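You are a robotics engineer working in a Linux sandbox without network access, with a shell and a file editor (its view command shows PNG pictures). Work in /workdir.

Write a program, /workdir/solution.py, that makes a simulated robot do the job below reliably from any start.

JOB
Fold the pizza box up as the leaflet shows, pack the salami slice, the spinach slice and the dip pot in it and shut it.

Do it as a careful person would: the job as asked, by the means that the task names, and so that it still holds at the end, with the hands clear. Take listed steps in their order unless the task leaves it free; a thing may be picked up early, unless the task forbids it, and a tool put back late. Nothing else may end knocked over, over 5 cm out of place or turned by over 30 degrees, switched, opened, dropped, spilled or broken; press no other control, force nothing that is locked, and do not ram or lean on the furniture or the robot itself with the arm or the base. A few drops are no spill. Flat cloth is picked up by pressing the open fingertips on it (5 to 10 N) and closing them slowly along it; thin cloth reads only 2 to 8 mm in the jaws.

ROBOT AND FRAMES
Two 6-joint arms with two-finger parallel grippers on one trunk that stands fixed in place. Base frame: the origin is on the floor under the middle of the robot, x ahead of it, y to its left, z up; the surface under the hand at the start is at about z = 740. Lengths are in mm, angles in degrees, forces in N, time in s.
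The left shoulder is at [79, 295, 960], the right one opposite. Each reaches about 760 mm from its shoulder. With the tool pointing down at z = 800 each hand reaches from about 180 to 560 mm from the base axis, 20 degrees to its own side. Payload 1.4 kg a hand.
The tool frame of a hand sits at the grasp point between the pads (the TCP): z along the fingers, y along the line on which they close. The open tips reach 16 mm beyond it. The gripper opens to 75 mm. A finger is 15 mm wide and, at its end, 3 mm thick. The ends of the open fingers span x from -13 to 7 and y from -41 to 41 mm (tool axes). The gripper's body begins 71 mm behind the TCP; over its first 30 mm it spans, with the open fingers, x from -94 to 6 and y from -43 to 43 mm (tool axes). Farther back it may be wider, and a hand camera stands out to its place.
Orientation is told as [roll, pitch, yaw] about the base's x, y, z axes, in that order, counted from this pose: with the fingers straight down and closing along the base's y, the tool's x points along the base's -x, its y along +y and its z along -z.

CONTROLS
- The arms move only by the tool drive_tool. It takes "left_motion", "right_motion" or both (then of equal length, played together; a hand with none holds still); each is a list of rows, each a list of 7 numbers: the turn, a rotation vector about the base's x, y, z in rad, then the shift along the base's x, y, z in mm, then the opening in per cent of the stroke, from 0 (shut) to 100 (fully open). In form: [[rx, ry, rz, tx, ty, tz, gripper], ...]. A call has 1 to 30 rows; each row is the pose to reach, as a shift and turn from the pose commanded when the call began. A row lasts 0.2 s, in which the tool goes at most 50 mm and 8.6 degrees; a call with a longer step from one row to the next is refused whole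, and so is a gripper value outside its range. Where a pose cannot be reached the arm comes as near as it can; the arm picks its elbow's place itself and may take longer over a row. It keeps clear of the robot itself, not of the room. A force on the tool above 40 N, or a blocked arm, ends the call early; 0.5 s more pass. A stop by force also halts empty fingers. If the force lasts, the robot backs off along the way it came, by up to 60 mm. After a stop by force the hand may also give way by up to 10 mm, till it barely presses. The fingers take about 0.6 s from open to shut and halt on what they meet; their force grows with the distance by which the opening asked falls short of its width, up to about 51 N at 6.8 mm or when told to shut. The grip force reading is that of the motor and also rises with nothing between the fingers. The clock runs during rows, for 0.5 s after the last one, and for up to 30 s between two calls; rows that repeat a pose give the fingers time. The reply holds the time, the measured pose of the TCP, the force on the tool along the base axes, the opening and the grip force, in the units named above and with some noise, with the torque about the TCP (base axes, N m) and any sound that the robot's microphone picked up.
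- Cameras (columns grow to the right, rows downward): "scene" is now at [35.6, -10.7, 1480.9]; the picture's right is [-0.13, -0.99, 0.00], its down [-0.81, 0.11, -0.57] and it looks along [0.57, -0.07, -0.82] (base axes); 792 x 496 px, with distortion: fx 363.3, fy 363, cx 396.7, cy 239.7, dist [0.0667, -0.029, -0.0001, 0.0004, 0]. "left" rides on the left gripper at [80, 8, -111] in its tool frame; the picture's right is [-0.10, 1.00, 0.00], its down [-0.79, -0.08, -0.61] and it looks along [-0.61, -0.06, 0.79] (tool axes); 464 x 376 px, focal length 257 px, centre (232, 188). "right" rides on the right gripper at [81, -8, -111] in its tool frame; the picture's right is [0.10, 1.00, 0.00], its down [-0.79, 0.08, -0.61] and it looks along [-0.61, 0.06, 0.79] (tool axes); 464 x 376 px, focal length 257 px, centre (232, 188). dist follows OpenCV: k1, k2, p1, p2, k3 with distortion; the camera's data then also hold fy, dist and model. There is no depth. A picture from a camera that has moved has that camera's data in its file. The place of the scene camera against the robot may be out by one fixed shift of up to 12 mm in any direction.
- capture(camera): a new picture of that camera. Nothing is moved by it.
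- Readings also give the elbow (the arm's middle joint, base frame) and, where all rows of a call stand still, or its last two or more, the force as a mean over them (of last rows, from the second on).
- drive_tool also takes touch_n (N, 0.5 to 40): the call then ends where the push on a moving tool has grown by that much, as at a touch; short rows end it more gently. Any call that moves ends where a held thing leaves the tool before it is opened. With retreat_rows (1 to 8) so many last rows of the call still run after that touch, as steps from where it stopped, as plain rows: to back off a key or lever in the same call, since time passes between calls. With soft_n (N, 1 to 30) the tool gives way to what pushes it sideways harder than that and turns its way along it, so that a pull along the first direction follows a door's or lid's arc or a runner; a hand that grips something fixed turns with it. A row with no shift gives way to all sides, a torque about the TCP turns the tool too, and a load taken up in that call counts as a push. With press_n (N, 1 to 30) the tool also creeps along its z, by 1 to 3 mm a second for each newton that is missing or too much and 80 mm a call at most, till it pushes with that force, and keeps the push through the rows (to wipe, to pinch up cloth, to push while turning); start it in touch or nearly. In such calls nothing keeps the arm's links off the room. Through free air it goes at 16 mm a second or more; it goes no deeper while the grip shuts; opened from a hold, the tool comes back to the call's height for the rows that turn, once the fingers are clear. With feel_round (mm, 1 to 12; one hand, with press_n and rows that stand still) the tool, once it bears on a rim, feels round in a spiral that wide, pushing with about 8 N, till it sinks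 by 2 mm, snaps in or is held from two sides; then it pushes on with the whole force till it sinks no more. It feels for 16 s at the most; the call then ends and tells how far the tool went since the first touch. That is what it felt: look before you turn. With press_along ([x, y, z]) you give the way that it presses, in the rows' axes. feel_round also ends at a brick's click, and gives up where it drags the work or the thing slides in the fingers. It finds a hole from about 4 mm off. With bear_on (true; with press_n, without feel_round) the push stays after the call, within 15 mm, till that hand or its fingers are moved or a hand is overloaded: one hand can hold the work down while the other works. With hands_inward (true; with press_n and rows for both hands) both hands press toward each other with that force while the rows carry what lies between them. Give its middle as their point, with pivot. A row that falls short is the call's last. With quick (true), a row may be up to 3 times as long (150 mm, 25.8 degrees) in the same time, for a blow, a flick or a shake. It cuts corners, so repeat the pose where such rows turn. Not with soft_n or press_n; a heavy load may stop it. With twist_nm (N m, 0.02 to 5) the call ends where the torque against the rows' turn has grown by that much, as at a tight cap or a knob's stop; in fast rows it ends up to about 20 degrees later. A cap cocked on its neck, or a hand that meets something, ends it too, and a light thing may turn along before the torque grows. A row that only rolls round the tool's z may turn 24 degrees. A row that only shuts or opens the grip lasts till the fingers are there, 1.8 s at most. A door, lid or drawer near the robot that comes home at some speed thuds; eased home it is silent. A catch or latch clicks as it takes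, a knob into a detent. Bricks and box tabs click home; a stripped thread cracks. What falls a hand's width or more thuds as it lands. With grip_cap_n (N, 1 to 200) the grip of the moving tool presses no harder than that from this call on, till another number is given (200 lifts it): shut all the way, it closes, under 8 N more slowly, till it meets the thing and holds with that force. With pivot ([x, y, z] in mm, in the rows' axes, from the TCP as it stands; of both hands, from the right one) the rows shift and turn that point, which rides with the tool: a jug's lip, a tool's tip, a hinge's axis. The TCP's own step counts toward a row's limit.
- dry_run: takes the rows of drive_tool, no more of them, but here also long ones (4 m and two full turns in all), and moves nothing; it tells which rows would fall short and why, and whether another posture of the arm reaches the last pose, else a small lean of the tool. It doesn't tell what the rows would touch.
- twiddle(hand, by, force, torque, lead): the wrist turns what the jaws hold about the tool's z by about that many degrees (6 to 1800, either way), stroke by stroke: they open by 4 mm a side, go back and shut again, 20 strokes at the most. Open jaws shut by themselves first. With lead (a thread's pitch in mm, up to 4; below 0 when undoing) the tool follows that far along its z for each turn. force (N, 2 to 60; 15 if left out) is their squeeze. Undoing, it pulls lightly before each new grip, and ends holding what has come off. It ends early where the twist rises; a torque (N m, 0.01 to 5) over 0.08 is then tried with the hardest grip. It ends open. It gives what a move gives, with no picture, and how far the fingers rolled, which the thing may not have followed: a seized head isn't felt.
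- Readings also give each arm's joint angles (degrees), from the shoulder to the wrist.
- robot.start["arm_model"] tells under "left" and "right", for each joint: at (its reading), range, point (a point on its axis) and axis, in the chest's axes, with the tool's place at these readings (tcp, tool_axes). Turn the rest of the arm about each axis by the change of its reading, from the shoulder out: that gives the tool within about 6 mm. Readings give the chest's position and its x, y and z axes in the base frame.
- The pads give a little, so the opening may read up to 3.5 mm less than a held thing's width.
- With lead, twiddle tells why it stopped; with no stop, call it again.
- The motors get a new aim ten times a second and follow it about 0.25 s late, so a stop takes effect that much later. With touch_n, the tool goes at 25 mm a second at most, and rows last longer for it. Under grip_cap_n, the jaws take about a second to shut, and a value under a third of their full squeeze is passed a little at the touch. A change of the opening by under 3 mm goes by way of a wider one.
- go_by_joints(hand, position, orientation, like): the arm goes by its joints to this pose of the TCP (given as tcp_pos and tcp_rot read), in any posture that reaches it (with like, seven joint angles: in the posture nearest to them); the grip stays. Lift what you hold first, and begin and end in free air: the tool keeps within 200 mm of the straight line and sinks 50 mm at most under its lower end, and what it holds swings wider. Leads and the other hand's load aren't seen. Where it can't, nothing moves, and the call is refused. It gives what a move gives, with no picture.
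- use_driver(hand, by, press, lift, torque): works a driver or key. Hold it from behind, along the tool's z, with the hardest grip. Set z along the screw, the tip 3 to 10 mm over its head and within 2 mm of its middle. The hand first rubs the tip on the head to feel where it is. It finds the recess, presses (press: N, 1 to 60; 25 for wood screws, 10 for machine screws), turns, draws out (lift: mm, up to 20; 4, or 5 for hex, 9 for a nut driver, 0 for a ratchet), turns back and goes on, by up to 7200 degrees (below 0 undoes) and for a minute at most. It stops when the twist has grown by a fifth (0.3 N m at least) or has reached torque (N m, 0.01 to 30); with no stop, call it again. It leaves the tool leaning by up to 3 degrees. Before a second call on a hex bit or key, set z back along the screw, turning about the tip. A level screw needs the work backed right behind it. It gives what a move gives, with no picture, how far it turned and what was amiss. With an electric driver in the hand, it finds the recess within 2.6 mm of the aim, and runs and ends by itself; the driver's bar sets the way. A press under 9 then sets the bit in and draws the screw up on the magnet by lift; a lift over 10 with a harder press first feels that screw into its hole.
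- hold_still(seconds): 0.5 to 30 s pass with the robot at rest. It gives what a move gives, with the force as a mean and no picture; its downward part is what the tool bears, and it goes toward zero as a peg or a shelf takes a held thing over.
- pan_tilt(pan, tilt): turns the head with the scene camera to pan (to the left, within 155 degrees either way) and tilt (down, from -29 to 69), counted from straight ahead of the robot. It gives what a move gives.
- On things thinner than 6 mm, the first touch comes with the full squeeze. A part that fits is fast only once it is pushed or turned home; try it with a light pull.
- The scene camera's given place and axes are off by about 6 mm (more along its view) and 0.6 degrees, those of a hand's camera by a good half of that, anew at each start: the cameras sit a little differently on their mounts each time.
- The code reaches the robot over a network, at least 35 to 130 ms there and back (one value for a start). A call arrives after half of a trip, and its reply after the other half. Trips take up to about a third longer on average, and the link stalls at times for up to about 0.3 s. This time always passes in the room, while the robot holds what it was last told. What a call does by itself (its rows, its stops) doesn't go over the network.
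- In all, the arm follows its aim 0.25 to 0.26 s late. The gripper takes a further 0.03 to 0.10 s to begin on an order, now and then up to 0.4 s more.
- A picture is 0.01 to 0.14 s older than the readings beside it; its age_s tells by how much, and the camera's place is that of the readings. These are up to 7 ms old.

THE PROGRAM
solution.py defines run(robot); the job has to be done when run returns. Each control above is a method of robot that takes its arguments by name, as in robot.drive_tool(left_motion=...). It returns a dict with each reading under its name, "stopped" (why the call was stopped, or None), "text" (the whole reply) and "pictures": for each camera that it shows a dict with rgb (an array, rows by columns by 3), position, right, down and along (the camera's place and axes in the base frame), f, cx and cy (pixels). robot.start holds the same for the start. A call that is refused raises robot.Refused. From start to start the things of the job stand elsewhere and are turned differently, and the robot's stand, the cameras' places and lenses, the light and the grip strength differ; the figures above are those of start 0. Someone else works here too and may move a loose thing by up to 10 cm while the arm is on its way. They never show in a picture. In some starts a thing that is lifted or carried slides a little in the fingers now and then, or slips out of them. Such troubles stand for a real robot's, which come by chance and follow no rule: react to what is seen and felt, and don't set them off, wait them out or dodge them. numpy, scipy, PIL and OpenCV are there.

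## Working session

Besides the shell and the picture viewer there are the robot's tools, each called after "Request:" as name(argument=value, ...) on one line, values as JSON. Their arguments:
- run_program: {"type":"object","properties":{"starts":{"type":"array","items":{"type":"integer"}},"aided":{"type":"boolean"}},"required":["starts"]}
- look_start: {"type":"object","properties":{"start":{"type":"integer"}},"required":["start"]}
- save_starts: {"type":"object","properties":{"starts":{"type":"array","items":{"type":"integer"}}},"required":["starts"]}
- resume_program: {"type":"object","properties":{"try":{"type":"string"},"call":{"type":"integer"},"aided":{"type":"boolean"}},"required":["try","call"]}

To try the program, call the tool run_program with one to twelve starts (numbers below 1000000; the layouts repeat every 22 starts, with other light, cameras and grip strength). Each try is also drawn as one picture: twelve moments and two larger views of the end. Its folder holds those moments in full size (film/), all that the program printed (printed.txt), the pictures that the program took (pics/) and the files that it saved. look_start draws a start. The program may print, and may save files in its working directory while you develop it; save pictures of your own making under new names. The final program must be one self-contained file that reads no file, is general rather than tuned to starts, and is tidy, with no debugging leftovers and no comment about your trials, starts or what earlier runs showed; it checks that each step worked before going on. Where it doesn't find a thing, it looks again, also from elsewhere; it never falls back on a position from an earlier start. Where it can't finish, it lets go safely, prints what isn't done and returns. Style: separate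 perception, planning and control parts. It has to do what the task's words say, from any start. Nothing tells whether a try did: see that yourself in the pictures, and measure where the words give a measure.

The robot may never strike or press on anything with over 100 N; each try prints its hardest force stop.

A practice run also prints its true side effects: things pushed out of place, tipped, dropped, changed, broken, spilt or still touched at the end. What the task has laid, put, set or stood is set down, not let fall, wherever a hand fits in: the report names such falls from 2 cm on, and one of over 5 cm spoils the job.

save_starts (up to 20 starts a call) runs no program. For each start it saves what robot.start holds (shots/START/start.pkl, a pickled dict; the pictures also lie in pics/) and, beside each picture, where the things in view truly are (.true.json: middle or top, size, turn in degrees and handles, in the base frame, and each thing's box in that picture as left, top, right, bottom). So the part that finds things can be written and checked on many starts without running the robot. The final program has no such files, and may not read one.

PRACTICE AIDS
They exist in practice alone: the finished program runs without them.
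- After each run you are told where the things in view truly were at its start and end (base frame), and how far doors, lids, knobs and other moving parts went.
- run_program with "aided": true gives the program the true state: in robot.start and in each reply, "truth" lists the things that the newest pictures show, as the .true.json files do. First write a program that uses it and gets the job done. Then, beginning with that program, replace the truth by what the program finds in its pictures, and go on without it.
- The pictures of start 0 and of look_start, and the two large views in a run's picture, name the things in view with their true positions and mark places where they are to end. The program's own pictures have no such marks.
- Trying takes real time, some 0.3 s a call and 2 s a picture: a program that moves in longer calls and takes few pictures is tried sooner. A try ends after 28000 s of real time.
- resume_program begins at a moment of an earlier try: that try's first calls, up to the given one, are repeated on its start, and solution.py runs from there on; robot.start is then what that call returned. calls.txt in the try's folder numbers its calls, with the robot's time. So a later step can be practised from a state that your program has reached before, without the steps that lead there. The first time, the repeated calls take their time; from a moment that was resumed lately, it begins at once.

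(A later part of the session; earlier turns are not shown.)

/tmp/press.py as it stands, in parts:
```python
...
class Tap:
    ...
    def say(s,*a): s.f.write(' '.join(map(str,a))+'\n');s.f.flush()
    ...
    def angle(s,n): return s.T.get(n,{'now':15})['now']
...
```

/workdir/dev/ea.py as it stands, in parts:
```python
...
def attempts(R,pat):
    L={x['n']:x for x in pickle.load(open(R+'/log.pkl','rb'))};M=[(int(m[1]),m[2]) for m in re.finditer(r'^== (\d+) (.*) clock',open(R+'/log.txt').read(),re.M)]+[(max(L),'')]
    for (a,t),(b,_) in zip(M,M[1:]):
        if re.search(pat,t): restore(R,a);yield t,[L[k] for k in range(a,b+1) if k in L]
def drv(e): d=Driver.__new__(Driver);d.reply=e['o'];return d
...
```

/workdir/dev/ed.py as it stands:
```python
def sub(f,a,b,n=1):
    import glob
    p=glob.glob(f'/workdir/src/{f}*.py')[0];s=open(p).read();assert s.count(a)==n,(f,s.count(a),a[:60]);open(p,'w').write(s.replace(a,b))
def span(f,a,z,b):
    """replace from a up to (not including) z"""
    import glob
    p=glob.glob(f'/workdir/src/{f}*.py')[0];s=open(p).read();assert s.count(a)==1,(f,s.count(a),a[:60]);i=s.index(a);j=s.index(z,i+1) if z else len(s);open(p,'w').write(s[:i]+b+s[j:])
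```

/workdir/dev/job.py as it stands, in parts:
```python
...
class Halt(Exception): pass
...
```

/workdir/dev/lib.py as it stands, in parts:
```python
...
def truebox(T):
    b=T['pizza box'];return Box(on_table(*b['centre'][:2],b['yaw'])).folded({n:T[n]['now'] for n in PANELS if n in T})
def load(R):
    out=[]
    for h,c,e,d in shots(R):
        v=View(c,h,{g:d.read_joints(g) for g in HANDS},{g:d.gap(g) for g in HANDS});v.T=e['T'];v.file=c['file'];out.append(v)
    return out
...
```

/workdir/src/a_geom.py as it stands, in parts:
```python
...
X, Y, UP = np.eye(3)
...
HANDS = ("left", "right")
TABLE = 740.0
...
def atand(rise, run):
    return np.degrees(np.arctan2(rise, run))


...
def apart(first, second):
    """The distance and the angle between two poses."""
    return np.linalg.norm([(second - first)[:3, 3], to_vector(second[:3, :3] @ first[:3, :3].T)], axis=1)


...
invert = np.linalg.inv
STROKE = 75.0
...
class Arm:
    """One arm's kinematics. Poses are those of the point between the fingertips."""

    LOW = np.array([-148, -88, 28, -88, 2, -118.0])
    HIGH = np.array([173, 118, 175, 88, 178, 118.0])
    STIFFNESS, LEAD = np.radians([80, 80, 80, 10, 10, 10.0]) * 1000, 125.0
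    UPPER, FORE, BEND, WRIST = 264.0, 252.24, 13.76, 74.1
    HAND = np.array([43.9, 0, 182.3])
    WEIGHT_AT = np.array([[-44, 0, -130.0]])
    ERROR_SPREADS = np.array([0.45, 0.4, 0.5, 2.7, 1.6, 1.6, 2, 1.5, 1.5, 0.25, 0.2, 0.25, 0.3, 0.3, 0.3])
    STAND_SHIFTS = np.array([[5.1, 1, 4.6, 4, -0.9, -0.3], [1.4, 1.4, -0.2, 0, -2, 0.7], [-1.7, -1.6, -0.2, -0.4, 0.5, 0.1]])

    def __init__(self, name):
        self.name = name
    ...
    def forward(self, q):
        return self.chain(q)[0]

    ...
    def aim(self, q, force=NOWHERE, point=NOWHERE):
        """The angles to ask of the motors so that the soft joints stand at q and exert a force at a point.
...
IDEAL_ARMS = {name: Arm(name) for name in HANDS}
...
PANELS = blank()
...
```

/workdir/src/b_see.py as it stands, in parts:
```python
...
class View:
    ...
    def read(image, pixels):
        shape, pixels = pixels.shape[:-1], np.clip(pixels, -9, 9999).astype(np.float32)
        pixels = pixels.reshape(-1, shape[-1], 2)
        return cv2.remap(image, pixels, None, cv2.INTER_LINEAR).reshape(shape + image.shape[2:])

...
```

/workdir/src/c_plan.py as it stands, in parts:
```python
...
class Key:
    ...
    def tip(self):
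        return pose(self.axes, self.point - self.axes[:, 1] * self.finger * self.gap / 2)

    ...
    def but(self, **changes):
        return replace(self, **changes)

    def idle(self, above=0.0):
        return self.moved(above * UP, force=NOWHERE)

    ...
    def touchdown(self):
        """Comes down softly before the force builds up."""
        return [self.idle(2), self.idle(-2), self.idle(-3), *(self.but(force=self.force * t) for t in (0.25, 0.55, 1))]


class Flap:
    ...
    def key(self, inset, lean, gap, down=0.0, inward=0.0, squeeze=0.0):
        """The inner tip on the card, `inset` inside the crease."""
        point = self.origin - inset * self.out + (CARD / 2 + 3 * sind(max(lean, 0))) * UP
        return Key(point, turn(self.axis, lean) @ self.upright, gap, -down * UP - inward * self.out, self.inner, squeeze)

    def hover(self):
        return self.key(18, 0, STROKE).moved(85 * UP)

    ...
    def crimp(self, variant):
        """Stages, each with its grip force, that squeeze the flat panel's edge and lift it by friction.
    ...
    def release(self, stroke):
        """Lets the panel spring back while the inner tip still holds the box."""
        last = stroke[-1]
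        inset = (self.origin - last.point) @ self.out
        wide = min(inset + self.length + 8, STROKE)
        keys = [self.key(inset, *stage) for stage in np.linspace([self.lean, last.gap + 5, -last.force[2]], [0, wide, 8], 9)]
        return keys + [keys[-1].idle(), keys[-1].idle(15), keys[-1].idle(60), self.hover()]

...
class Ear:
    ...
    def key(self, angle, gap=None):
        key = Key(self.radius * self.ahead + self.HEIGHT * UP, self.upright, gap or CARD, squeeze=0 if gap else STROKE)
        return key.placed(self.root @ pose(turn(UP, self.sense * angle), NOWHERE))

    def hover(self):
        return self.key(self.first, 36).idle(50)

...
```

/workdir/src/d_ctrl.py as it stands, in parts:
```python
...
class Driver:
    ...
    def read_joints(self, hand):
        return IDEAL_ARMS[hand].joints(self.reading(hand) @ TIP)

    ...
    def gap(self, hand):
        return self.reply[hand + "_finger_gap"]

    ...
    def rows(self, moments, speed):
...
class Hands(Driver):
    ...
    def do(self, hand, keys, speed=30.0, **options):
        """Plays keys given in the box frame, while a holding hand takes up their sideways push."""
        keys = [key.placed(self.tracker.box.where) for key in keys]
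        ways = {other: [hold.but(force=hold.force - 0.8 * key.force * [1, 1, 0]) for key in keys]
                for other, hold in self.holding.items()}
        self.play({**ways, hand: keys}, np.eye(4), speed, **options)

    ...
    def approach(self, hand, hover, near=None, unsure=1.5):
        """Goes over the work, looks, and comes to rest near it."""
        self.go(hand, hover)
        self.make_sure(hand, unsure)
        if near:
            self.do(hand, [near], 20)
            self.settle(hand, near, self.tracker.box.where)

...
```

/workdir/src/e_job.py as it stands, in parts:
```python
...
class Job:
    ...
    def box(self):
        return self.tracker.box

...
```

```bash
cd /workdir/dev; cat > b2.py <<'EOF'
from ea import *
Arm.LEAD=1e9;rows=[]
for R in sorted(glob.glob('/workdir/runs/091_start*')):
    if R.endswith('49'): continue
    B={int(m[1]):int(m[2]) for m in re.finditer(r'^(\d+) .*row (\d+) \((left|right) hand\): the arm was blocked',open(R+'/log.txt').read(),re.M)}
    for t,E in attempts(R,'inner|wing'):
        n=t[9:];h=min(HANDS,key=lambda h:min(drv(e).tip(h)[2,3] for e in E[-14:]));ks=[k for k,e in enumerate(E) if drv(e).tip(h)[2,3]<TABLE+26 and e['o'][h+'_wrist_force'][2]>7 or e['n'] in B]
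        if len(ks)<6: continue
        e=E[ks[-1]];A=IDEAL_ARMS[h];q=drv(e).read_joints(h);tip=A.forward(q);a=A.aim(q,-17*UP,tip[:3,3]);q0=drv(E[ks[-2]]).read_joints(h);t0=A.forward(q0);a0=A.aim(q0,-17*UP,t0[:3,3])
        rows.append((n[0],e['n'] in B,B.get(e['n']),R[-2:],e['n'],h[0],q.round().astype(int),(a-q).round().astype(int),apart(A.forward(a),tip).round(),apart(A.forward(a0),t0).round(),round(drv(e).gap(h))))
seen=set()
for r in sorted(rows,key=lambda r:(r[0]=='i',r[1],r[8][1])):
    k=(r[0]=='i',r[1],r[3])
    if k not in seen and (r[0]=='i' or r[8][1]>30): seen.add(k);print(*r)
EOF
./py b2.py
```

```text
i False None 53 196 r [ 54  60  69  66 108  40] [ 0  4  2 -9 -3  2] [50.  5.] [41.  4.] 45
i False None 51 224 l [ 19  34 133 -24  79  68] [ 0  5  3 13  6 -3] [119.  21.] [67. 10.] 0
i False None 66 179 l [ 21  38 126 -18  77  71] [ 0  5  3 12  7 -3] [117.  21.] [67.  9.] 0
i False None 56 346 l [ 23  41 119 -14  81  77] [ 0  5  3 13  6 -2] [128.  22.] [71.  9.] 0
i False None 48 240 l [ 27  32 136 -29  86  83] [ 0  5  3 16  4 -3] [137.  25.] [74. 11.] 42
i False None 45 200 l [  20   40  122  -18   78 -101] [ 0  6  4 16  0  3] [148.  26.] [83. 12.] 20
i True 11 56 307 l [ 23  41 120 -19  81  78] [ 0  6  3 14  5 -3] [136.  23.] [67.  9.] 0
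i True 11 52 207 l [  34   40  122  -16   82 -100] [ 0  5  3 14 -1  2] [139.  24.] [71. 10.] 0
i True 11 54 312 l [ 21  39 121 -20  79  76] [ 0  6  3 14  6 -3] [137.  24.] [70.  9.] 32
i True 11 66 233 l [ 35  35 133 -26  84 -96] [ 0  5  3 16 -2  3] [141.  25.] [72. 11.] 0
i True 11 68 220 l [ 34  41 120 -18  85 -95] [ 0  6  4 16 -2  3] [148.  25.] [80. 11.] 0
i True 11 72 206 l [ 14  42 119 -19  85  89] [ 0  6  4 15  4 -3] [147.  25.] [75. 10.] 0
i True 11 48 221 l [ 26  35 131 -29  85  84] [ 0  5  3 16  4 -3] [144.  26.] [77. 12.] 28
i True 11 45 181 l [  20   41  118  -19   80 -101] [ 0  6  4 17 -1  3] [159.  27.] [86. 12.] 17
i True 11 79 265 l [ 20  36 126 -26  90  91] [ 0  6  4 17  3 -3] [156.  27.] [84. 13.] 38
```

```bash
cd /workdir/dev; cat > cs.py <<'EOF'
"""crimp stats"""
from ea import *
import collections
D=[]
for R in sorted(sum([glob.glob('/workdir/runs/%s_start*'%a) for a in sys.argv[1:]],[])):
    if not glob.glob(R+'/log.pkl'): continue
    for t,E in attempts(R,'side|inner|wing|flap'):
        n=t[9:];A=[e['T'][n]['now'] if n in e['T'] else 0 for e in E];P=PANELS[n]
        h=min(HANDS,key=lambda h:min(drv(e).tip(h)[2,3] for e in E[-14:]));ks=[k for k,e in enumerate(E) if drv(e).tip(h)[2,3]<TABLE+26 and e['o'][h+'_wrist_force'][2]>7]
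        if A[0]>27 or len(ks)<5: continue
        k=ks[0]
        def geo(k):
            e=E[k];T=invert(truebox(e['T']).where)@drv(e).tip(h);g=drv(e).gap(h)
            return g-P.length,atand(T[:3,2]@P.out,-T[2,2]),(P.crease-T[:3,3])@P.out+g/2,atand(T[:3,2]@P.axis,-T[2,2])*np.sign(T[:3,0]@P.axis),e['o'][h+'_wrist_force'][2]
        D.append(dict(run=R[-11:],n=E[k]['n'],kind=n.split()[-1],a0=A[0],G=[geo(j) for j in range(k,min(k+6,len(E)))],A=A[k:k+6],end=A[-1],h=h))
pickle.dump(D,open('/tmp/cs.pkl','wb'))
for kind in('side','wall','flap','wing'):
    for flat in(1,0):
        S=[d for d in D if d['kind']==kind and (d['a0']<6)==flat];ok=lambda d:d['end']>d['a0']+5
        for tag,f in(('gap',lambda d:int(np.clip(d['G'][1][0],-10,6)//2*2)),('lean',lambda d:int(np.clip(d['G'][1][1],-10,2)//2*2))):
            B=collections.defaultdict(list)
            for d in S: B[f(d)].append(ok(d))
            print(kind,'flat' if flat else 'up  ',tag,*['%d:%d/%d'%(k,sum(v),len(v)) for k,v in sorted(B.items())])
EOF
./py cs.py 088 089 090 091
```

```text
side flat gap -8:1/1 -6:7/9 -4:12/14 -2:7/7 0:10/14 2:17/32 4:8/51 6:2/6
side flat lean -4:63/132 0:1/2
side up   gap -8:13/14 -6:12/13 -4:20/20 -2:17/17 0:18/18 2:17/17 4:3/3 6:3/4
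side up   lean -6:0/2 -4:102/102 0:1/2
wall flat gap -10:1/25 -8:1/2 -6:5/13 -4:5/8 -2:5/6 0:9/11 2:2/3 6:2/2
wall flat lean -6:0/7 -4:30/63
wall up   gap -10:0/5 -8:0/2 -6:1/4 -4:5/7 -2:10/10 0:5/5 6:1/1
wall up   lean -6:0/1 -4:22/32 -2:0/1
flap flat gap -10:0/2 -6:0/2 -4:2/5 -2:6/6 0:1/1 2:6/7 4:10/11
flap flat lean -6:0/2 -4:25/32
flap up   gap -6:3/4 -4:6/7 -2:12/12 0:14/14 2:7/7 4:5/5
flap up   lean -6:0/2 -4:47/47
wing flat gap -10:0/39 -8:1/20 -6:3/18 -4:7/31 -2:11/23 0:6/29 2:7/26 4:6/15 6:1/1
wing flat lean -6:1/42 -4:41/160
wing up   gap -8:5/7 -6:8/13 -4:11/13 -2:22/24 0:22/24 2:10/12 4:2/2 6:1/1
wing up   lean -6:3/8 -4:78/88
```

```bash
cd /workdir/dev; cat > /tmp/w.py <<'EOF'
import pickle,numpy as np,collections,sys
D=[d for d in pickle.load(open('/tmp/cs.pkl','rb')) if d['kind']=='wing' and d['a0']<6 and d['G'][1][0]>-5 and len(d['G'])==6]
C=collections.Counter()
for d in D:
    g=[x[0] for x in d['G']];lost=next((k for k in range(2,6) if g[k]<g[1]-7),None);C[(lost,d['end']>d['a0']+5)]+=1
print(sorted(C.items(),key=str))
for d in D[::5]: print(d['run'][-11:-8],d['run'][-2:],d['n'],d['h'][0],'OK ' if d['end']>d['a0']+5 else '-- ','g',*['%.0f'%x[0] for x in d['G']],'| l',*['%.0f'%x[1] for x in d['G']],'| in',*['%.0f'%x[2] for x in d['G']],'| A',*['%.0f'%a for a in d['A']],'| t%.0f F%.0f'%(d['G'][1][3],d['G'][3][4]))
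EOF
./py /tmp/w.py
```

```text
[((3, False), 2), ((4, False), 5), ((5, False), 86), ((5, True), 23), ((None, True), 16)]
088 22 499 l OK  g 10 6 5 5 5 -8 | l -3 -3 -2 -0 4 38 | in 3 6 6 7 7 9 | A 0 0 2 4 9 17 | t15 F16
088 25 568 l OK  g 10 4 3 3 3 -4 | l -3 -3 -2 0 4 39 | in 5 4 5 4 5 6 | A 3 3 5 6 11 43 | t16 F17
088 28 583 l --  g 10 4 3 3 2 -41 | l -3 -3 -2 1 4 35 | in 3 2 2 2 2 5 | A 0 0 1 4 8 0 | t15 F21
088 28 733 l --  g 10 0 0 0 -0 -41 | l -4 -3 -2 0 3 35 | in 4 1 3 4 4 8 | A 0 1 2 4 8 3 | t-1 F17
088 35 726 l --  g 10 1 1 1 1 -39 | l -4 -3 -2 -0 4 35 | in 5 1 3 4 5 8 | A 0 0 2 4 8 1 | t-1 F16
088 37 569 l --  g 10 4 3 3 3 -30 | l -3 -3 -3 -0 3 36 | in 1 4 5 5 5 6 | A 6 6 6 9 14 6 | t15 F18
088 38 633 l --  g 11 1 1 1 1 -41 | l -3 -3 -2 0 4 35 | in 4 4 7 6 7 8 | A 0 0 2 4 8 0 | t-1 F17
088 38 714 l OK  g 10 -2 -2 -2 -2 -4 | l -4 -3 -1 1 4 38 | in 8 1 3 4 6 12 | A 4 5 7 9 13 47 | t-0 F17
089 23 675 l --  g 10 -4 -4 -4 -4 -41 | l -4 -2 -1 1 4 36 | in 3 0 2 2 3 4 | A 0 1 3 5 8 0 | t-1 F16
089 30 612 l OK  g 10 4 4 4 3 -19 | l -3 -3 -2 0 4 38 | in 3 3 4 4 4 2 | A 5 5 6 9 13 14 | t0 F18
089 33 571 l OK  g 11 6 6 6 5 -11 | l -3 -3 -2 0 4 38 | in 4 3 4 5 5 5 | A 5 5 6 9 14 16 | t-0 F16
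089 44 776 l --  g 11 5 4 4 3 -21 | l -3 -3 -2 0 4 37 | in 6 5 5 6 6 10 | A 3 3 4 6 11 5 | t16 F16
089 47 591 l --  g 11 4 4 4 3 -21 | l -3 -3 -2 0 4 37 | in 3 2 3 2 3 5 | A 0 0 2 4 8 2 | t16 F20
089 50 714 l OK  g 11 4 4 4 2 -4 | l -3 -2 -2 0 5 39 | in 3 3 4 4 2 5 | A 6 6 7 9 14 49 | t15 F20
091 48 743 r OK  g 8 4 4 4 4 -19 | l -4 -3 -2 -0 4 38 | in 7 6 9 9 9 8 | A 0 0 2 4 8 9 | t-0 F18
091 48 1022 l --  g 9 -4 -4 -4 -26 -41 | l -4 -3 -1 1 3 24 | in 3 0 2 2 1 3 | A 0 0 2 4 0 0 | t-1 F14
091 51 768 l --  g 8 -1 -2 -2 -2 -41 | l -4 -3 -2 -0 3 35 | in 1 -2 -0 2 3 1 | A 0 0 2 4 8 0 | t-16 F15
091 52 725 l --  g 8 -1 -2 -2 -2 -41 | l -3 -3 -1 1 5 37 | in 0 -1 -1 0 0 0 | A 0 1 3 4 9 1 | t16 F18
091 52 917 l --  g 8 1 0 -0 -0 -32 | l -3 -3 -2 1 4 36 | in -1 2 3 4 4 4 | A 0 0 2 4 8 0 | t-1 F15
091 52 1183 l --  g 8 -3 -3 -16 -41 -41 | l -3 -3 -1 1 3 37 | in -0 -3 -2 -6 -6 -4 | A 0 0 1 0 0 0 | t-0 F2
091 53 783 l OK  g 8 -3 -3 -3 -3 -4 | l -4 -3 -2 -1 4 38 | in 0 -4 -2 -1 -0 6 | A 1 1 2 4 8 42 | t-1 F17
091 54 859 l OK  g 9 -2 -3 -3 -3 -3 | l -4 -3 -2 0 4 39 | in 1 -1 -0 -0 1 8 | A 1 1 3 4 9 43 | t-0 F15
091 66 660 l --  g 9 0 -1 -1 -1 -27 | l -3 -3 -2 0 4 38 | in 2 -1 -1 -0 1 2 | A 0 0 2 4 8 5 | t16 F18
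091 66 942 l --  g 9 -3 -3 -3 -22 -41 | l -4 -3 -2 0 3 36 | in -0 -2 -1 -0 -1 1 | A 0 0 2 4 0 0 | t-0 F18
091 68 613 l OK  g 8 -0 -0 -0 -0 -4 | l -3 -3 -2 0 5 39 | in -2 -1 -1 -0 0 5 | A 3 4 5 7 11 45 | t15 F18
091 72 642 l --  g 8 -4 -4 -5 -5 -41 | l -4 -3 -2 0 5 37 | in 0 -6 -6 -5 -5 -1 | A 0 0 2 3 8 0 | t8 F17
091 79 600 l --  g 9 -2 -3 -3 -3 -25 | l -4 -3 -2 -0 4 38 | in 0 -3 -2 -1 -1 0 | A 0 0 1 3 8 4 | t8 F17
```

```bash
cd /workdir/dev; cat > cx.py <<'EOF'

SETS=[(11,4.5,9),(11,6,11),(8,6,11),(15,6,11)]
def extra(t,job):
    h=job.hands
    def fold_flap(option,name,last):
        hand,flap=option.hand,option.move
        for G,inset,more in SETS:
            st=flap.key(inset,-4,flap.length+more)
            h.approach(hand,flap.hover(),st.idle(8));S=flap.crimp(2);o=[]
            def note():
                T=invert(t.box())@h.tip(hand);F=invert(t.box())[:3,:3]@h.reply[hand+'_wrist_force']
                o.append('%.0f:g%.1f/%.0f,A%.0f,F%.0f/%.0f'%(atand(T[:3,2]@flap.out,-T[2,2]),h.gap(hand)-flap.length,h.reply[hand+'_gripper_force'],t.T[name]['now'],F@flap.out,F[2]))
            h.do(hand,st.but(force=-17*UP).touchdown(),grip_cap_n=8)
            for keys,g in S[1:5]: h.do(hand,keys,grip_cap_n=g)
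            note()
            for k in S[5][0]:
                h.do(hand,[k],grip_cap_n=G);note()
                if h.gap(hand)<20: break
            h.do(hand,flap.release([k]));t.say('X',G,inset,*o,'rest %.0f'%t.T[name]['now'])
            if t.T[name]['now']>14: break
        raise Halt()
    job.fold_flap=fold_flap
EOF
./mk from=91_52/876 x=cx; grep "^A \|^ST" ../runs/091_start52/log.txt | tail -34 | awk '{printf "%s; ",$0}' | cut -c1-900
```

```text
A left 8.8 cost 3.7 0s; A left 7.5 cost 3.7 0s; A left 10.3 cost 6.6 0s; A left 10.7 cost 6.6 0s; A left 10.1 cost 0.0 0s; A left 11.1 cost 1.2 0s; A left 11.1 cost 2.8 0s; A left 9.2 cost 2.8 0s; A left 8.5 cost 5.0 0s; A left 8.2 cost 5.0 0s; A left 7.5 cost 3.7 0s; A left 6.5 cost 3.7 0s; A left 7.2 cost 3.1 0s; A left 6.8 cost 3.1 0s; A left 6.4 cost 3.3 0s; A left 5.8 cost 3.3 0s; A left 6.3 cost 1.6 0s; A left 4.6 cost 1.6 0s; A left 7.9 cost 4.0 0s; A left 7.1 cost 4.0 0s; A left 9.2 cost 2.8 0s; A left 8.2 cost 2.8 0s; A left 6.9 cost 4.6 0s; A left 6.1 cost 4.6 0s; A left 8.3 cost 4.5 0s; A left 6.8 cost 4.5 0s; A left 5.6 cost 1.1 0s; A left 5.5 cost 1.1 0s; A left 9.5 cost 2.8 0s; A left 9.5 cost 2.8 0s; A left 8.9 cost 3.2 0s; A left 8.2 cost 3.2 0s; A left 8.3 cost 2.8 0s; A left 7.4 cost 2.8 0s; 
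```

Request:
resume_program(try="091_start52", call=876, aided=true)

```text
start 52: the program ran to its end; ended at 2252 s after 72 calls; force stops 1, the hardest at 40 N; side effects: none; picture: runs/092_start52/film.png
truly, at the start (base frame, mm): pizza box middle [391.0, 165.0, 741.0], turned 40.0 degrees; salami slice middle [681.0, -9.0, 760.0], turned 133.0 degrees; pizza box inside top [389.0, 166.0, 743.0], turned 40.0 degrees; spinach slice middle [612.0, -67.0, 760.0], turned 127.0 degrees; dip pot middle [547.0, -127.0, 762.0], turned 140.0 degrees; pizza box left side middle [302.0, 90.0, 741.0], turned to 0.0 degrees (shut 90.0, open 0.0); pizza box back wall middle [312.0, 258.0, 741.0], turned to -0.0 degrees (shut 90.0, open 0.0); pizza box left back ear middle [224.0, 182.0, 741.0], turned to 0.0 degrees (shut 90.0, open 0.0); pizza box front wall middle [469.0, 72.0, 741.0], turned to -0.0 degrees (shut 90.0, open 0.0); pizza box right side middle [479.0, 240.0, 741.0], turned to 0.0 degrees (shut 90.0, open 0.0); pizza box left front ear middle [381.0, -3.0, 741.0], turned to -0.0 degrees (shut 90.0, open 0.0); pizza box wall top middle [487.0, 51.0, 741.0], turned to -0.0 degrees (shut 90.0, open 0.0); pizza box right back ear middle [401.0, 332.0, 741.0], turned to 0.0 degrees (shut 90.0, open 0.0); pizza box inner wall middle [505.0, 30.0, 741.0], turned to 0.0 degrees (shut 90.0, open 0.0); pizza box right front ear middle [558.0, 147.0, 741.0], turned to -0.0 degrees (shut 90.0, open 0.0); pizza box lid middle [237.0, 346.0, 741.0], turned to 0.0 degrees (shut 90.0, open 0.0)
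truly, at the end (base frame, mm): pizza box middle [464.0, 86.0, 742.0], turned 33.0 degrees; salami slice middle [681.0, -9.0, 760.0], turned 133.0 degrees; pizza box inside top [463.0, 87.0, 743.0], turned 33.0 degrees; spinach slice middle [612.0, -67.0, 760.0], turned 127.0 degrees; dip pot middle [547.0, -127.0, 762.0], turned 140.0 degrees; pizza box right lid wing middle [422.0, 345.0, 747.0], turned to 18.0 degrees (shut 90.0, open 0.0); pizza box leaflet middle [505.0, 475.0, 873.0], turned -43.0 degrees; pizza box lid middle [335.0, 285.0, 741.0], turned to 0.1 degrees (shut 90.0, open 0.0); pizza box lid flap middle [280.0, 370.0, 759.0], turned to 59.9 degrees (shut 90.0, open 0.0); pizza box right back ear middle [467.0, 200.0, 767.0], turned to 88.6 degrees (shut 90.0, open 0.0); pizza box back wall middle [398.0, 188.0, 742.0], turned to -0.1 degrees (shut 90.0, open 0.0); pizza box left lid wing middle [259.0, 240.0, 761.0], turned to 85.1 degrees (shut 90.0, open 0.0); pizza box left back ear middle [358.0, 131.0, 767.0], turned to 86.2 degrees (shut 90.0, open 0.0); pizza box right side middle [541.0, 136.0, 766.0], turned to 88.6 degrees (shut 90.0, open 0.0); pizza box left side middle [387.0, 36.0, 766.0], turned to 88.6 degrees (shut 90.0, open 0.0); pizza box wall top middle [515.0, 7.0, 791.0], turned to 77.2 degrees (shut 90.0, open 0.0)
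truly, parts that move: pizza box left side turns from 90 (shut) to 0 (open) degrees: 0 at the start, 0 to 141.3 on the way, 88.6 at the end; pizza box back wall turns from 90 (shut) to 0 (open) degrees: -0 at the start, -0.2 to 0.3 on the way, -0.1 at the end; pizza box left back ear turns from 90 (shut) to 0 (open) degrees: 0 at the start, -11.4 to 146.3 on the way, 86.2 at the end; pizza box front wall turns from 90 (shut) to 0 (open) degrees: -0 at the start, -0.2 to 90.5 on the way, 89.6 at the end; pizza box right side turns from 90 (shut) to 0 (open) degrees: 0 at the start, 0 to 142.8 on the way, 88.6 at the end; pizza box left front ear turns from 90 (shut) to 0 (open) degrees: -0 at the start, -11.1 to 144 on the way, 89.7 at the end; pizza box wall top turns from 90 (shut) to 0 (open) degrees: -0 at the start, -1.4 to 79.6 on the way, 77.2 at the end; pizza box right back ear turns from 90 (shut) to 0 (open) degrees: 0 at the start, -14.3 to 150.3 on the way, 88.6 at the end
```

```bash
cd /workdir/dev; grep -A8 "^X\|Trace" $(ls -d ../runs/* | tail -1)/log.txt | grep -v "^[0-9R]" | cut -c1-700
```

```text
X 11 4.5 4:g-2.4/14,A9,F5/19 6:g-2.4/13,A10,F5/20 8:g-2.4/13,A12,F4/17 10:g-2.7/12,A14,F4/18 12:g-2.7/12,A15,F6/18 13:g-30.1/0,A0,F-2/18 rest 0
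--
X 11 6 4:g-0.7/13,A8,F5/16 6:g-0.7/13,A10,F5/17 8:g-0.7/13,A12,F5/17 9:g-0.7/12,A14,F4/17 9:g-37.7/0,A1,F-2/18 rest 1
--
X 8 6 4:g1.6/10,A9,F5/14 6:g1.2/10,A11,F5/16 8:g1.2/10,A13,F4/16 10:g1.2/9,A15,F4/16 12:g1.2/8,A17,F5/16 15:g0.9/8,A20,F5/15 18:g-15.6/0,A4,F-2/16 20:g-34.7/0,A4,F1/14 rest 4
--
X 15 6 4:g-2.4/14,A12,F4/20 5:g-2.4/13,A14,F4/18 8:g-2.4/14,A16,F4/18 9:g-2.4/13,A18,F5/18 12:g-2.7/13,A20,F4/19 14:g-2.7/12,A23,F4/17 19:g-2.7/11,A27,F2/19 23:g-3.4/14,A31,F2/17 27:g-3.4/14,A35,F1/19 31:g-3.4/14,A39,F2/18 34:g-3.4/12,A42,F1/17 39:g-3.7/13,A47,F2/18 rest 18
```

```bash
cd /workdir/dev; sed -i 's/^SETS=.*/SETS=[(17,6,11),(15,6,11),(20,6,11),(17,7,10)]/' cx.py; sed -i 's/for keys,g in S\[1:5\]: h.do(hand,keys,grip_cap_n=g)/for (keys,_),g in zip(S[1:5],(8,14,15,G)): h.do(hand,keys,grip_cap_n=g)/' cx.py; ./mk from=91_52/876 x=cx; grep -n "INSETS\|DIPS" ../src/c_plan.py; grep -n "array_split" ../src/c_plan.py
```

```text
50:    INSETS, DIPS = (2.5, 1, 4.5), (1, 2.5, 0, 4)
71:        return self.key(self.INSETS[variant % 3], -4 - self.DIPS[variant % 4], self.length + 9)
80:        press, dip = self.straddle(variant).but(force=-17 * UP).touchdown(), self.DIPS[variant % 4]
345:    parts = np.array_split(middles.reshape(-1, 3), 1 + middles.size * len(obstacles) // 600000)
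646:        space = np.concatenate([room.space(self.cloud[::3], BEARING[:4] / 2, part) for part in np.array_split(places, 20)])
```

Request:
resume_program(try="091_start52", call=876, aided=true)

```text
start 52: the program ran to its end; ended at 2210 s after 39 calls; force stops 0; side effects: none; picture: runs/093_start52/film.png
truly, at the start (base frame, mm): pizza box middle [391.0, 165.0, 741.0], turned 40.0 degrees; salami slice middle [681.0, -9.0, 760.0], turned 133.0 degrees; pizza box inside top [389.0, 166.0, 743.0], turned 40.0 degrees; spinach slice middle [612.0, -67.0, 760.0], turned 127.0 degrees; dip pot middle [547.0, -127.0, 762.0], turned 140.0 degrees; pizza box left side middle [302.0, 90.0, 741.0], turned to 0.0 degrees (shut 90.0, open 0.0); pizza box back wall middle [312.0, 258.0, 741.0], turned to -0.0 degrees (shut 90.0, open 0.0); pizza box left back ear middle [224.0, 182.0, 741.0], turned to 0.0 degrees (shut 90.0, open 0.0); pizza box front wall middle [469.0, 72.0, 741.0], turned to -0.0 degrees (shut 90.0, open 0.0); pizza box right side middle [479.0, 240.0, 741.0], turned to 0.0 degrees (shut 90.0, open 0.0); pizza box left front ear middle [381.0, -3.0, 741.0], turned to -0.0 degrees (shut 90.0, open 0.0); pizza box wall top middle [487.0, 51.0, 741.0], turned to -0.0 degrees (shut 90.0, open 0.0); pizza box right back ear middle [401.0, 332.0, 741.0], turned to 0.0 degrees (shut 90.0, open 0.0); pizza box inner wall middle [505.0, 30.0, 741.0], turned to 0.0 degrees (shut 90.0, open 0.0); pizza box right front ear middle [558.0, 147.0, 741.0], turned to -0.0 degrees (shut 90.0, open 0.0); pizza box lid middle [237.0, 346.0, 741.0], turned to 0.0 degrees (shut 90.0, open 0.0)
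truly, at the end (base frame, mm): pizza box middle [462.0, 84.0, 742.0], turned 33.0 degrees; salami slice middle [681.0, -9.0, 760.0], turned 133.0 degrees; pizza box inside top [462.0, 85.0, 743.0], turned 33.0 degrees; spinach slice middle [612.0, -67.0, 760.0], turned 127.0 degrees; dip pot middle [547.0, -127.0, 762.0], turned 140.0 degrees; pizza box right lid wing middle [419.0, 343.0, 748.0], turned to 18.5 degrees (shut 90.0, open 0.0); pizza box leaflet middle [505.0, 475.0, 873.0], turned -43.0 degrees; pizza box lid middle [333.0, 283.0, 741.0], turned to 0.0 degrees (shut 90.0, open 0.0); pizza box lid flap middle [278.0, 368.0, 759.0], turned to 59.9 degrees (shut 90.0, open 0.0); pizza box right back ear middle [465.0, 198.0, 767.0], turned to 88.6 degrees (shut 90.0, open 0.0); pizza box back wall middle [396.0, 186.0, 742.0], turned to -0.1 degrees (shut 90.0, open 0.0); pizza box left lid wing middle [257.0, 237.0, 761.0], turned to 85.2 degrees (shut 90.0, open 0.0); pizza box left back ear middle [356.0, 128.0, 767.0], turned to 86.3 degrees (shut 90.0, open 0.0); pizza box right side middle [540.0, 134.0, 766.0], turned to 88.6 degrees (shut 90.0, open 0.0); pizza box left side middle [385.0, 34.0, 766.0], turned to 88.6 degrees (shut 90.0, open 0.0); pizza box wall top middle [513.0, 6.0, 791.0], turned to 77.2 degrees (shut 90.0, open 0.0)
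truly, parts that move: pizza box left side turns from 90 (shut) to 0 (open) degrees: 0 at the start, 0 to 88.6 on the way, 88.6 at the end; pizza box back wall turns from 90 (shut) to 0 (open) degrees: -0 at the start, -0.1 to -0 on the way, -0.1 at the end; pizza box left back ear turns from 90 (shut) to 0 (open) degrees: 0 at the start, 0 to 86.3 on the way, 86.3 at the end; pizza box front wall turns from 90 (shut) to 0 (open) degrees: -0 at the start, -0 to -0 on the way, -0 at the end; pizza box right side turns from 90 (shut) to 0 (open) degrees: 0 at the start, 0 to 88.6 on the way, 88.6 at the end; pizza box left front ear turns from 90 (shut) to 0 (open) degrees: -0 at the start, -0 to -0 on the way, -0 at the end; pizza box wall top turns from 90 (shut) to 0 (open) degrees: -0 at the start, -0 to 77.3 on the way, 77.2 at the end; pizza box right back ear turns from 90 (shut) to 0 (open) degrees: 0 at the start, 0 to 88.7 on the way, 88.6 at the end
```

```bash
cd /workdir/dev; grep -A8 "^X\|Trace" $(ls -d ../runs/* | tail -1)/log.txt | grep -v "^[0-9R-]" | cut -c1-700
```

```text
X 17 6 3:g2.9/14,A8,F4/19 6:g2.9/16,A11,F4/19 8:g2.9/15,A13,F5/18 9:g2.6/14,A15,F5/19 11:g2.6/13,A17,F5/19 15:g-2.4/16,A19,F4/19 19:g-13.9/0,A5,F2/16 22:g-28.1/0,A5,F1/15 rest 5
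X 15 6 4:g-2.4/14,A13,F6/17 6:g-2.4/13,A15,F5/17 8:g-2.4/13,A18,F7/17 10:g-2.4/13,A19,F5/16 12:g-2.7/13,A21,F5/18 15:g-2.7/12,A24,F4/17 19:g-3.0/10,A28,F4/18 23:g-3.4/14,A32,F3/16 27:g-3.4/14,A36,F3/16 31:g-3.4/14,A40,F3/16 35:g-3.7/13,A44,F3/16 39:g-3.7/12,A47,F1/18 rest 18
```

```bash
cd /workdir/dev; cat > cx.py <<'EOF'

def extra(t,job):
    h=job.hands
    def fold_flap(option,name,last):
        hand,flap=option.hand,option.move
        for k in range(3):
            inset,more=(3,9) if flap.stiff else (6,11)
            st=flap.key(inset,-4.5,flap.length+more)
            h.approach(hand,flap.hover(),st.idle(8));o=[]
            def keys(*leans): return [flap.key(1,l,flap.length,17,np.interp(l,[-3,-1,15,30],[0,3,3,0]),STROKE) for l in leans]
            def note():
                T=invert(t.box())@h.tip(hand);F=invert(t.box())[:3,:3]@h.reply[hand+'_wrist_force']
                o.append('%.0f:g%.1f/%.0f,A%.0f,F%.0f/%.0f'%(atand(T[:3,2]@flap.out,-T[2,2]),h.gap(hand)-flap.length,h.reply[hand+'_gripper_force'],t.angle(name),F@flap.out,F[2]))
            h.do(hand,st.but(force=-17*UP).touchdown(),grip_cap_n=8)
            G=21 if flap.stiff else 16
            for ks,g in((keys(*[-3.5]*5),8),(keys(-1.5),G-3),(keys(*np.arange(4,flap.lean+1,6)),G)):
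                h.do(hand,ks,45,grip_cap_n=g);note()
            h.do(hand,flap.release(ks));t.say('X',name,hand,*o,'rest %.0f'%t.angle(name))
            if t.angle(name)>8: break
    job.fold_flap=fold_flap
    job.steps=[replace(s,least=-9,leaves={k:15 for k in s.leaves}) for s in job.steps if re.search('side|inner|wing|flap',s.title)]
    def done(): raise Halt()
    job.check_front=done
EOF
python3 - <<'EOF'
import sys;sys.path.insert(0,'/workdir/dev')
from ed import *
sub('a',"* 1000, 125.0","* 1000, 105.0")
EOF
./mk from=91_52/876 x=cx
```

```text
(no output)
```

Request:
resume_program(try="091_start52", call=876, aided=true)

```text
start 52: the program ran to its end; ended at 2198 s after 22 calls; force stops 0; side effects: none; picture: runs/094_start52/film.png
truly, at the start (base frame, mm): pizza box middle [391.0, 165.0, 741.0], turned 40.0 degrees; salami slice middle [681.0, -9.0, 760.0], turned 133.0 degrees; pizza box inside top [389.0, 166.0, 743.0], turned 40.0 degrees; spinach slice middle [612.0, -67.0, 760.0], turned 127.0 degrees; dip pot middle [547.0, -127.0, 762.0], turned 140.0 degrees; pizza box left side middle [302.0, 90.0, 741.0], turned to 0.0 degrees (shut 90.0, open 0.0); pizza box back wall middle [312.0, 258.0, 741.0], turned to -0.0 degrees (shut 90.0, open 0.0); pizza box left back ear middle [224.0, 182.0, 741.0], turned to 0.0 degrees (shut 90.0, open 0.0); pizza box front wall middle [469.0, 72.0, 741.0], turned to -0.0 degrees (shut 90.0, open 0.0); pizza box right side middle [479.0, 240.0, 741.0], turned to 0.0 degrees (shut 90.0, open 0.0); pizza box left front ear middle [381.0, -3.0, 741.0], turned to -0.0 degrees (shut 90.0, open 0.0); pizza box wall top middle [487.0, 51.0, 741.0], turned to -0.0 degrees (shut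 90.0, open 0.0); pizza box right back ear middle [401.0, 332.0, 741.0], turned to 0.0 degrees (shut 90.0, open 0.0); pizza box inner wall middle [505.0, 30.0, 741.0], turned to 0.0 degrees (shut 90.0, open 0.0); pizza box right front ear middle [558.0, 147.0, 741.0], turned to -0.0 degrees (shut 90.0, open 0.0); pizza box lid middle [237.0, 346.0, 741.0], turned to 0.0 degrees (shut 90.0, open 0.0)
truly, at the end (base frame, mm): pizza box middle [462.0, 84.0, 742.0], turned 33.0 degrees; salami slice middle [681.0, -9.0, 760.0], turned 133.0 degrees; pizza box inside top [461.0, 85.0, 743.0], turned 33.0 degrees; spinach slice middle [612.0, -67.0, 760.0], turned 127.0 degrees; dip pot middle [547.0, -127.0, 762.0], turned 140.0 degrees; pizza box lid flap middle [277.0, 367.0, 759.0], turned to 59.9 degrees (shut 90.0, open 0.0); pizza box right lid wing middle [419.0, 343.0, 748.0], turned to 19.4 degrees (shut 90.0, open 0.0); pizza box lid middle [333.0, 282.0, 741.0], turned to 0.0 degrees (shut 90.0, open 0.0); pizza box left lid wing middle [257.0, 237.0, 761.0], turned to 85.2 degrees (shut 90.0, open 0.0); pizza box leaflet middle [505.0, 475.0, 873.0], turned -43.0 degrees; pizza box back wall middle [396.0, 185.0, 742.0], turned to -0.0 degrees (shut 90.0, open 0.0); pizza box right back ear middle [465.0, 198.0, 767.0], turned to 88.6 degrees (shut 90.0, open 0.0); pizza box left back ear middle [356.0, 128.0, 767.0], turned to 86.3 degrees (shut 90.0, open 0.0); pizza box right side middle [539.0, 134.0, 766.0], turned to 88.6 degrees (shut 90.0, open 0.0); pizza box left side middle [385.0, 33.0, 766.0], turned to 88.6 degrees (shut 90.0, open 0.0); pizza box wall top middle [513.0, 5.0, 791.0], turned to 77.2 degrees (shut 90.0, open 0.0)
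truly, parts that move: pizza box left side turns from 90 (shut) to 0 (open) degrees: 0 at the start, 0 to 88.6 on the way, 88.6 at the end; pizza box back wall turns from 90 (shut) to 0 (open) degrees: -0 at the start, -0.1 to -0 on the way, -0 at the end; pizza box left back ear turns from 90 (shut) to 0 (open) degrees: 0 at the start, 0 to 86.3 on the way, 86.3 at the end; pizza box front wall turns from 90 (shut) to 0 (open) degrees: -0 at the start, -0 to -0 on the way, -0 at the end; pizza box right side turns from 90 (shut) to 0 (open) degrees: 0 at the start, 0 to 88.6 on the way, 88.6 at the end; pizza box left front ear turns from 90 (shut) to 0 (open) degrees: -0 at the start, -0 to -0 on the way, -0 at the end; pizza box wall top turns from 90 (shut) to 0 (open) degrees: -0 at the start, -0 to 77.3 on the way, 77.2 at the end; pizza box right back ear turns from 90 (shut) to 0 (open) degrees: 0 at the start, 0 to 88.7 on the way, 88.6 at the end
```

```bash
cd /workdir/dev; grep -A8 "^X\|Trace" $(ls -d ../runs/* | tail -1)/log.txt | grep -v "^[0-9RM-]" | cut -c1-300
```

```text
X right lid wing left -3:g0.9/9,A0,F-1/17 -2:g0.6/8,A2,F3/19 38:g-18.6/0,A6,F-1/18 rest 6
X right lid wing left -3:g0.2/12,A6,F1/16 -2:g0.2/11,A8,F5/20 39:g-3.7/13,A50,F3/16 rest 19
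```

```bash
cd /workdir; wc -l src/*.py; ls dev | head -100; cat dev/cx.py
```

```text
   353 src/a_geom.py
   441 src/b_see.py
   847 src/c_plan.py
   232 src/d_ctrl.py
   412 src/e_job.py
  2285 total
D50.pkl
D51.pkl
J.pkl
b2.py
bl.py
body.py
c_plan_old.txt
cal0.py
col0.py
cr.py
cr2.py
cs.py
cx.py
dr.py
e1.py
e2.py
e3.py
e4.py
e5.py
e6.py
e7.py
e8.py
ea.py
ed.py
f1.py
fd.py
fit0.py
fix.pkl
fix2.pkl
fl.py
fm.py
gm.py
job.py
k0.py
k1.py
k2.py
ld.py
lf
lg
lib.py
lock.py
lq
me.py
mk
mkfix.py
mock.py
mont.py
nopack.py
old
ov
pm.py
py
q.py
q2.py
r1.py
rs.py
s1.py
s2.py
s3.py
s4.py
s5.py
s6.py
s7.py
sm
sv.py
tap.py
tf.py
util.py
vf.py
vt.py
x0.py
x1.py
x2.py
x3.py
x4.py
x5.py
x6.py
x7.py

def extra(t,job):
    h=job.hands
    def fold_flap(option,name,last):
        hand,flap=option.hand,option.move
        for k in range(3):
            inset,more=(3,9) if flap.stiff else (6,11)
            st=flap.key(inset,-4.5,flap.length+more)
            h.approach(hand,flap.hover(),st.idle(8));o=[]
            def keys(*leans): return [flap.key(1,l,flap.length,17,np.interp(l,[-3,-1,15,30],[0,3,3,0]),STROKE) for l in leans]
            def note():
                T=invert(t.box())@h.tip(hand);F=invert(t.box())[:3,:3]@h.reply[hand+'_wrist_force']
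                o.append('%.0f:g%.1f/%.0f,A%.0f,F%.0f/%.0f'%(atand(T[:3,2]@flap.out,-T[2,2]),h.gap(hand)-flap.length,h.reply[hand+'_gripper_force'],t.angle(name),F@flap.out,F[2]))
            h.do(hand,st.but(force=-17*UP).touchdown(),grip_cap_n=8)
            G=21 if flap.stiff else 16
            for ks,g in((keys(*[-3.5]*5),8),(keys(-1.5),G-3),(keys(*np.arange(4,flap.lean+1,6)),G)):
                h.do(hand,ks,45,grip_cap_n=g);note()
            h.do(hand,flap.release(ks));t.say('X',name,hand,*o,'rest %.0f'%t.angle(name))
            if t.angle(name)>8: break
    job.fold_flap=fold_flap
    job.steps=[replace(s,least=-9,leaves={k:15 for k in s.leaves}) for s in job.steps if re.search('side|inner|wing|flap',s.title)]
    def done(): raise Halt()
    job.check_front=done
```

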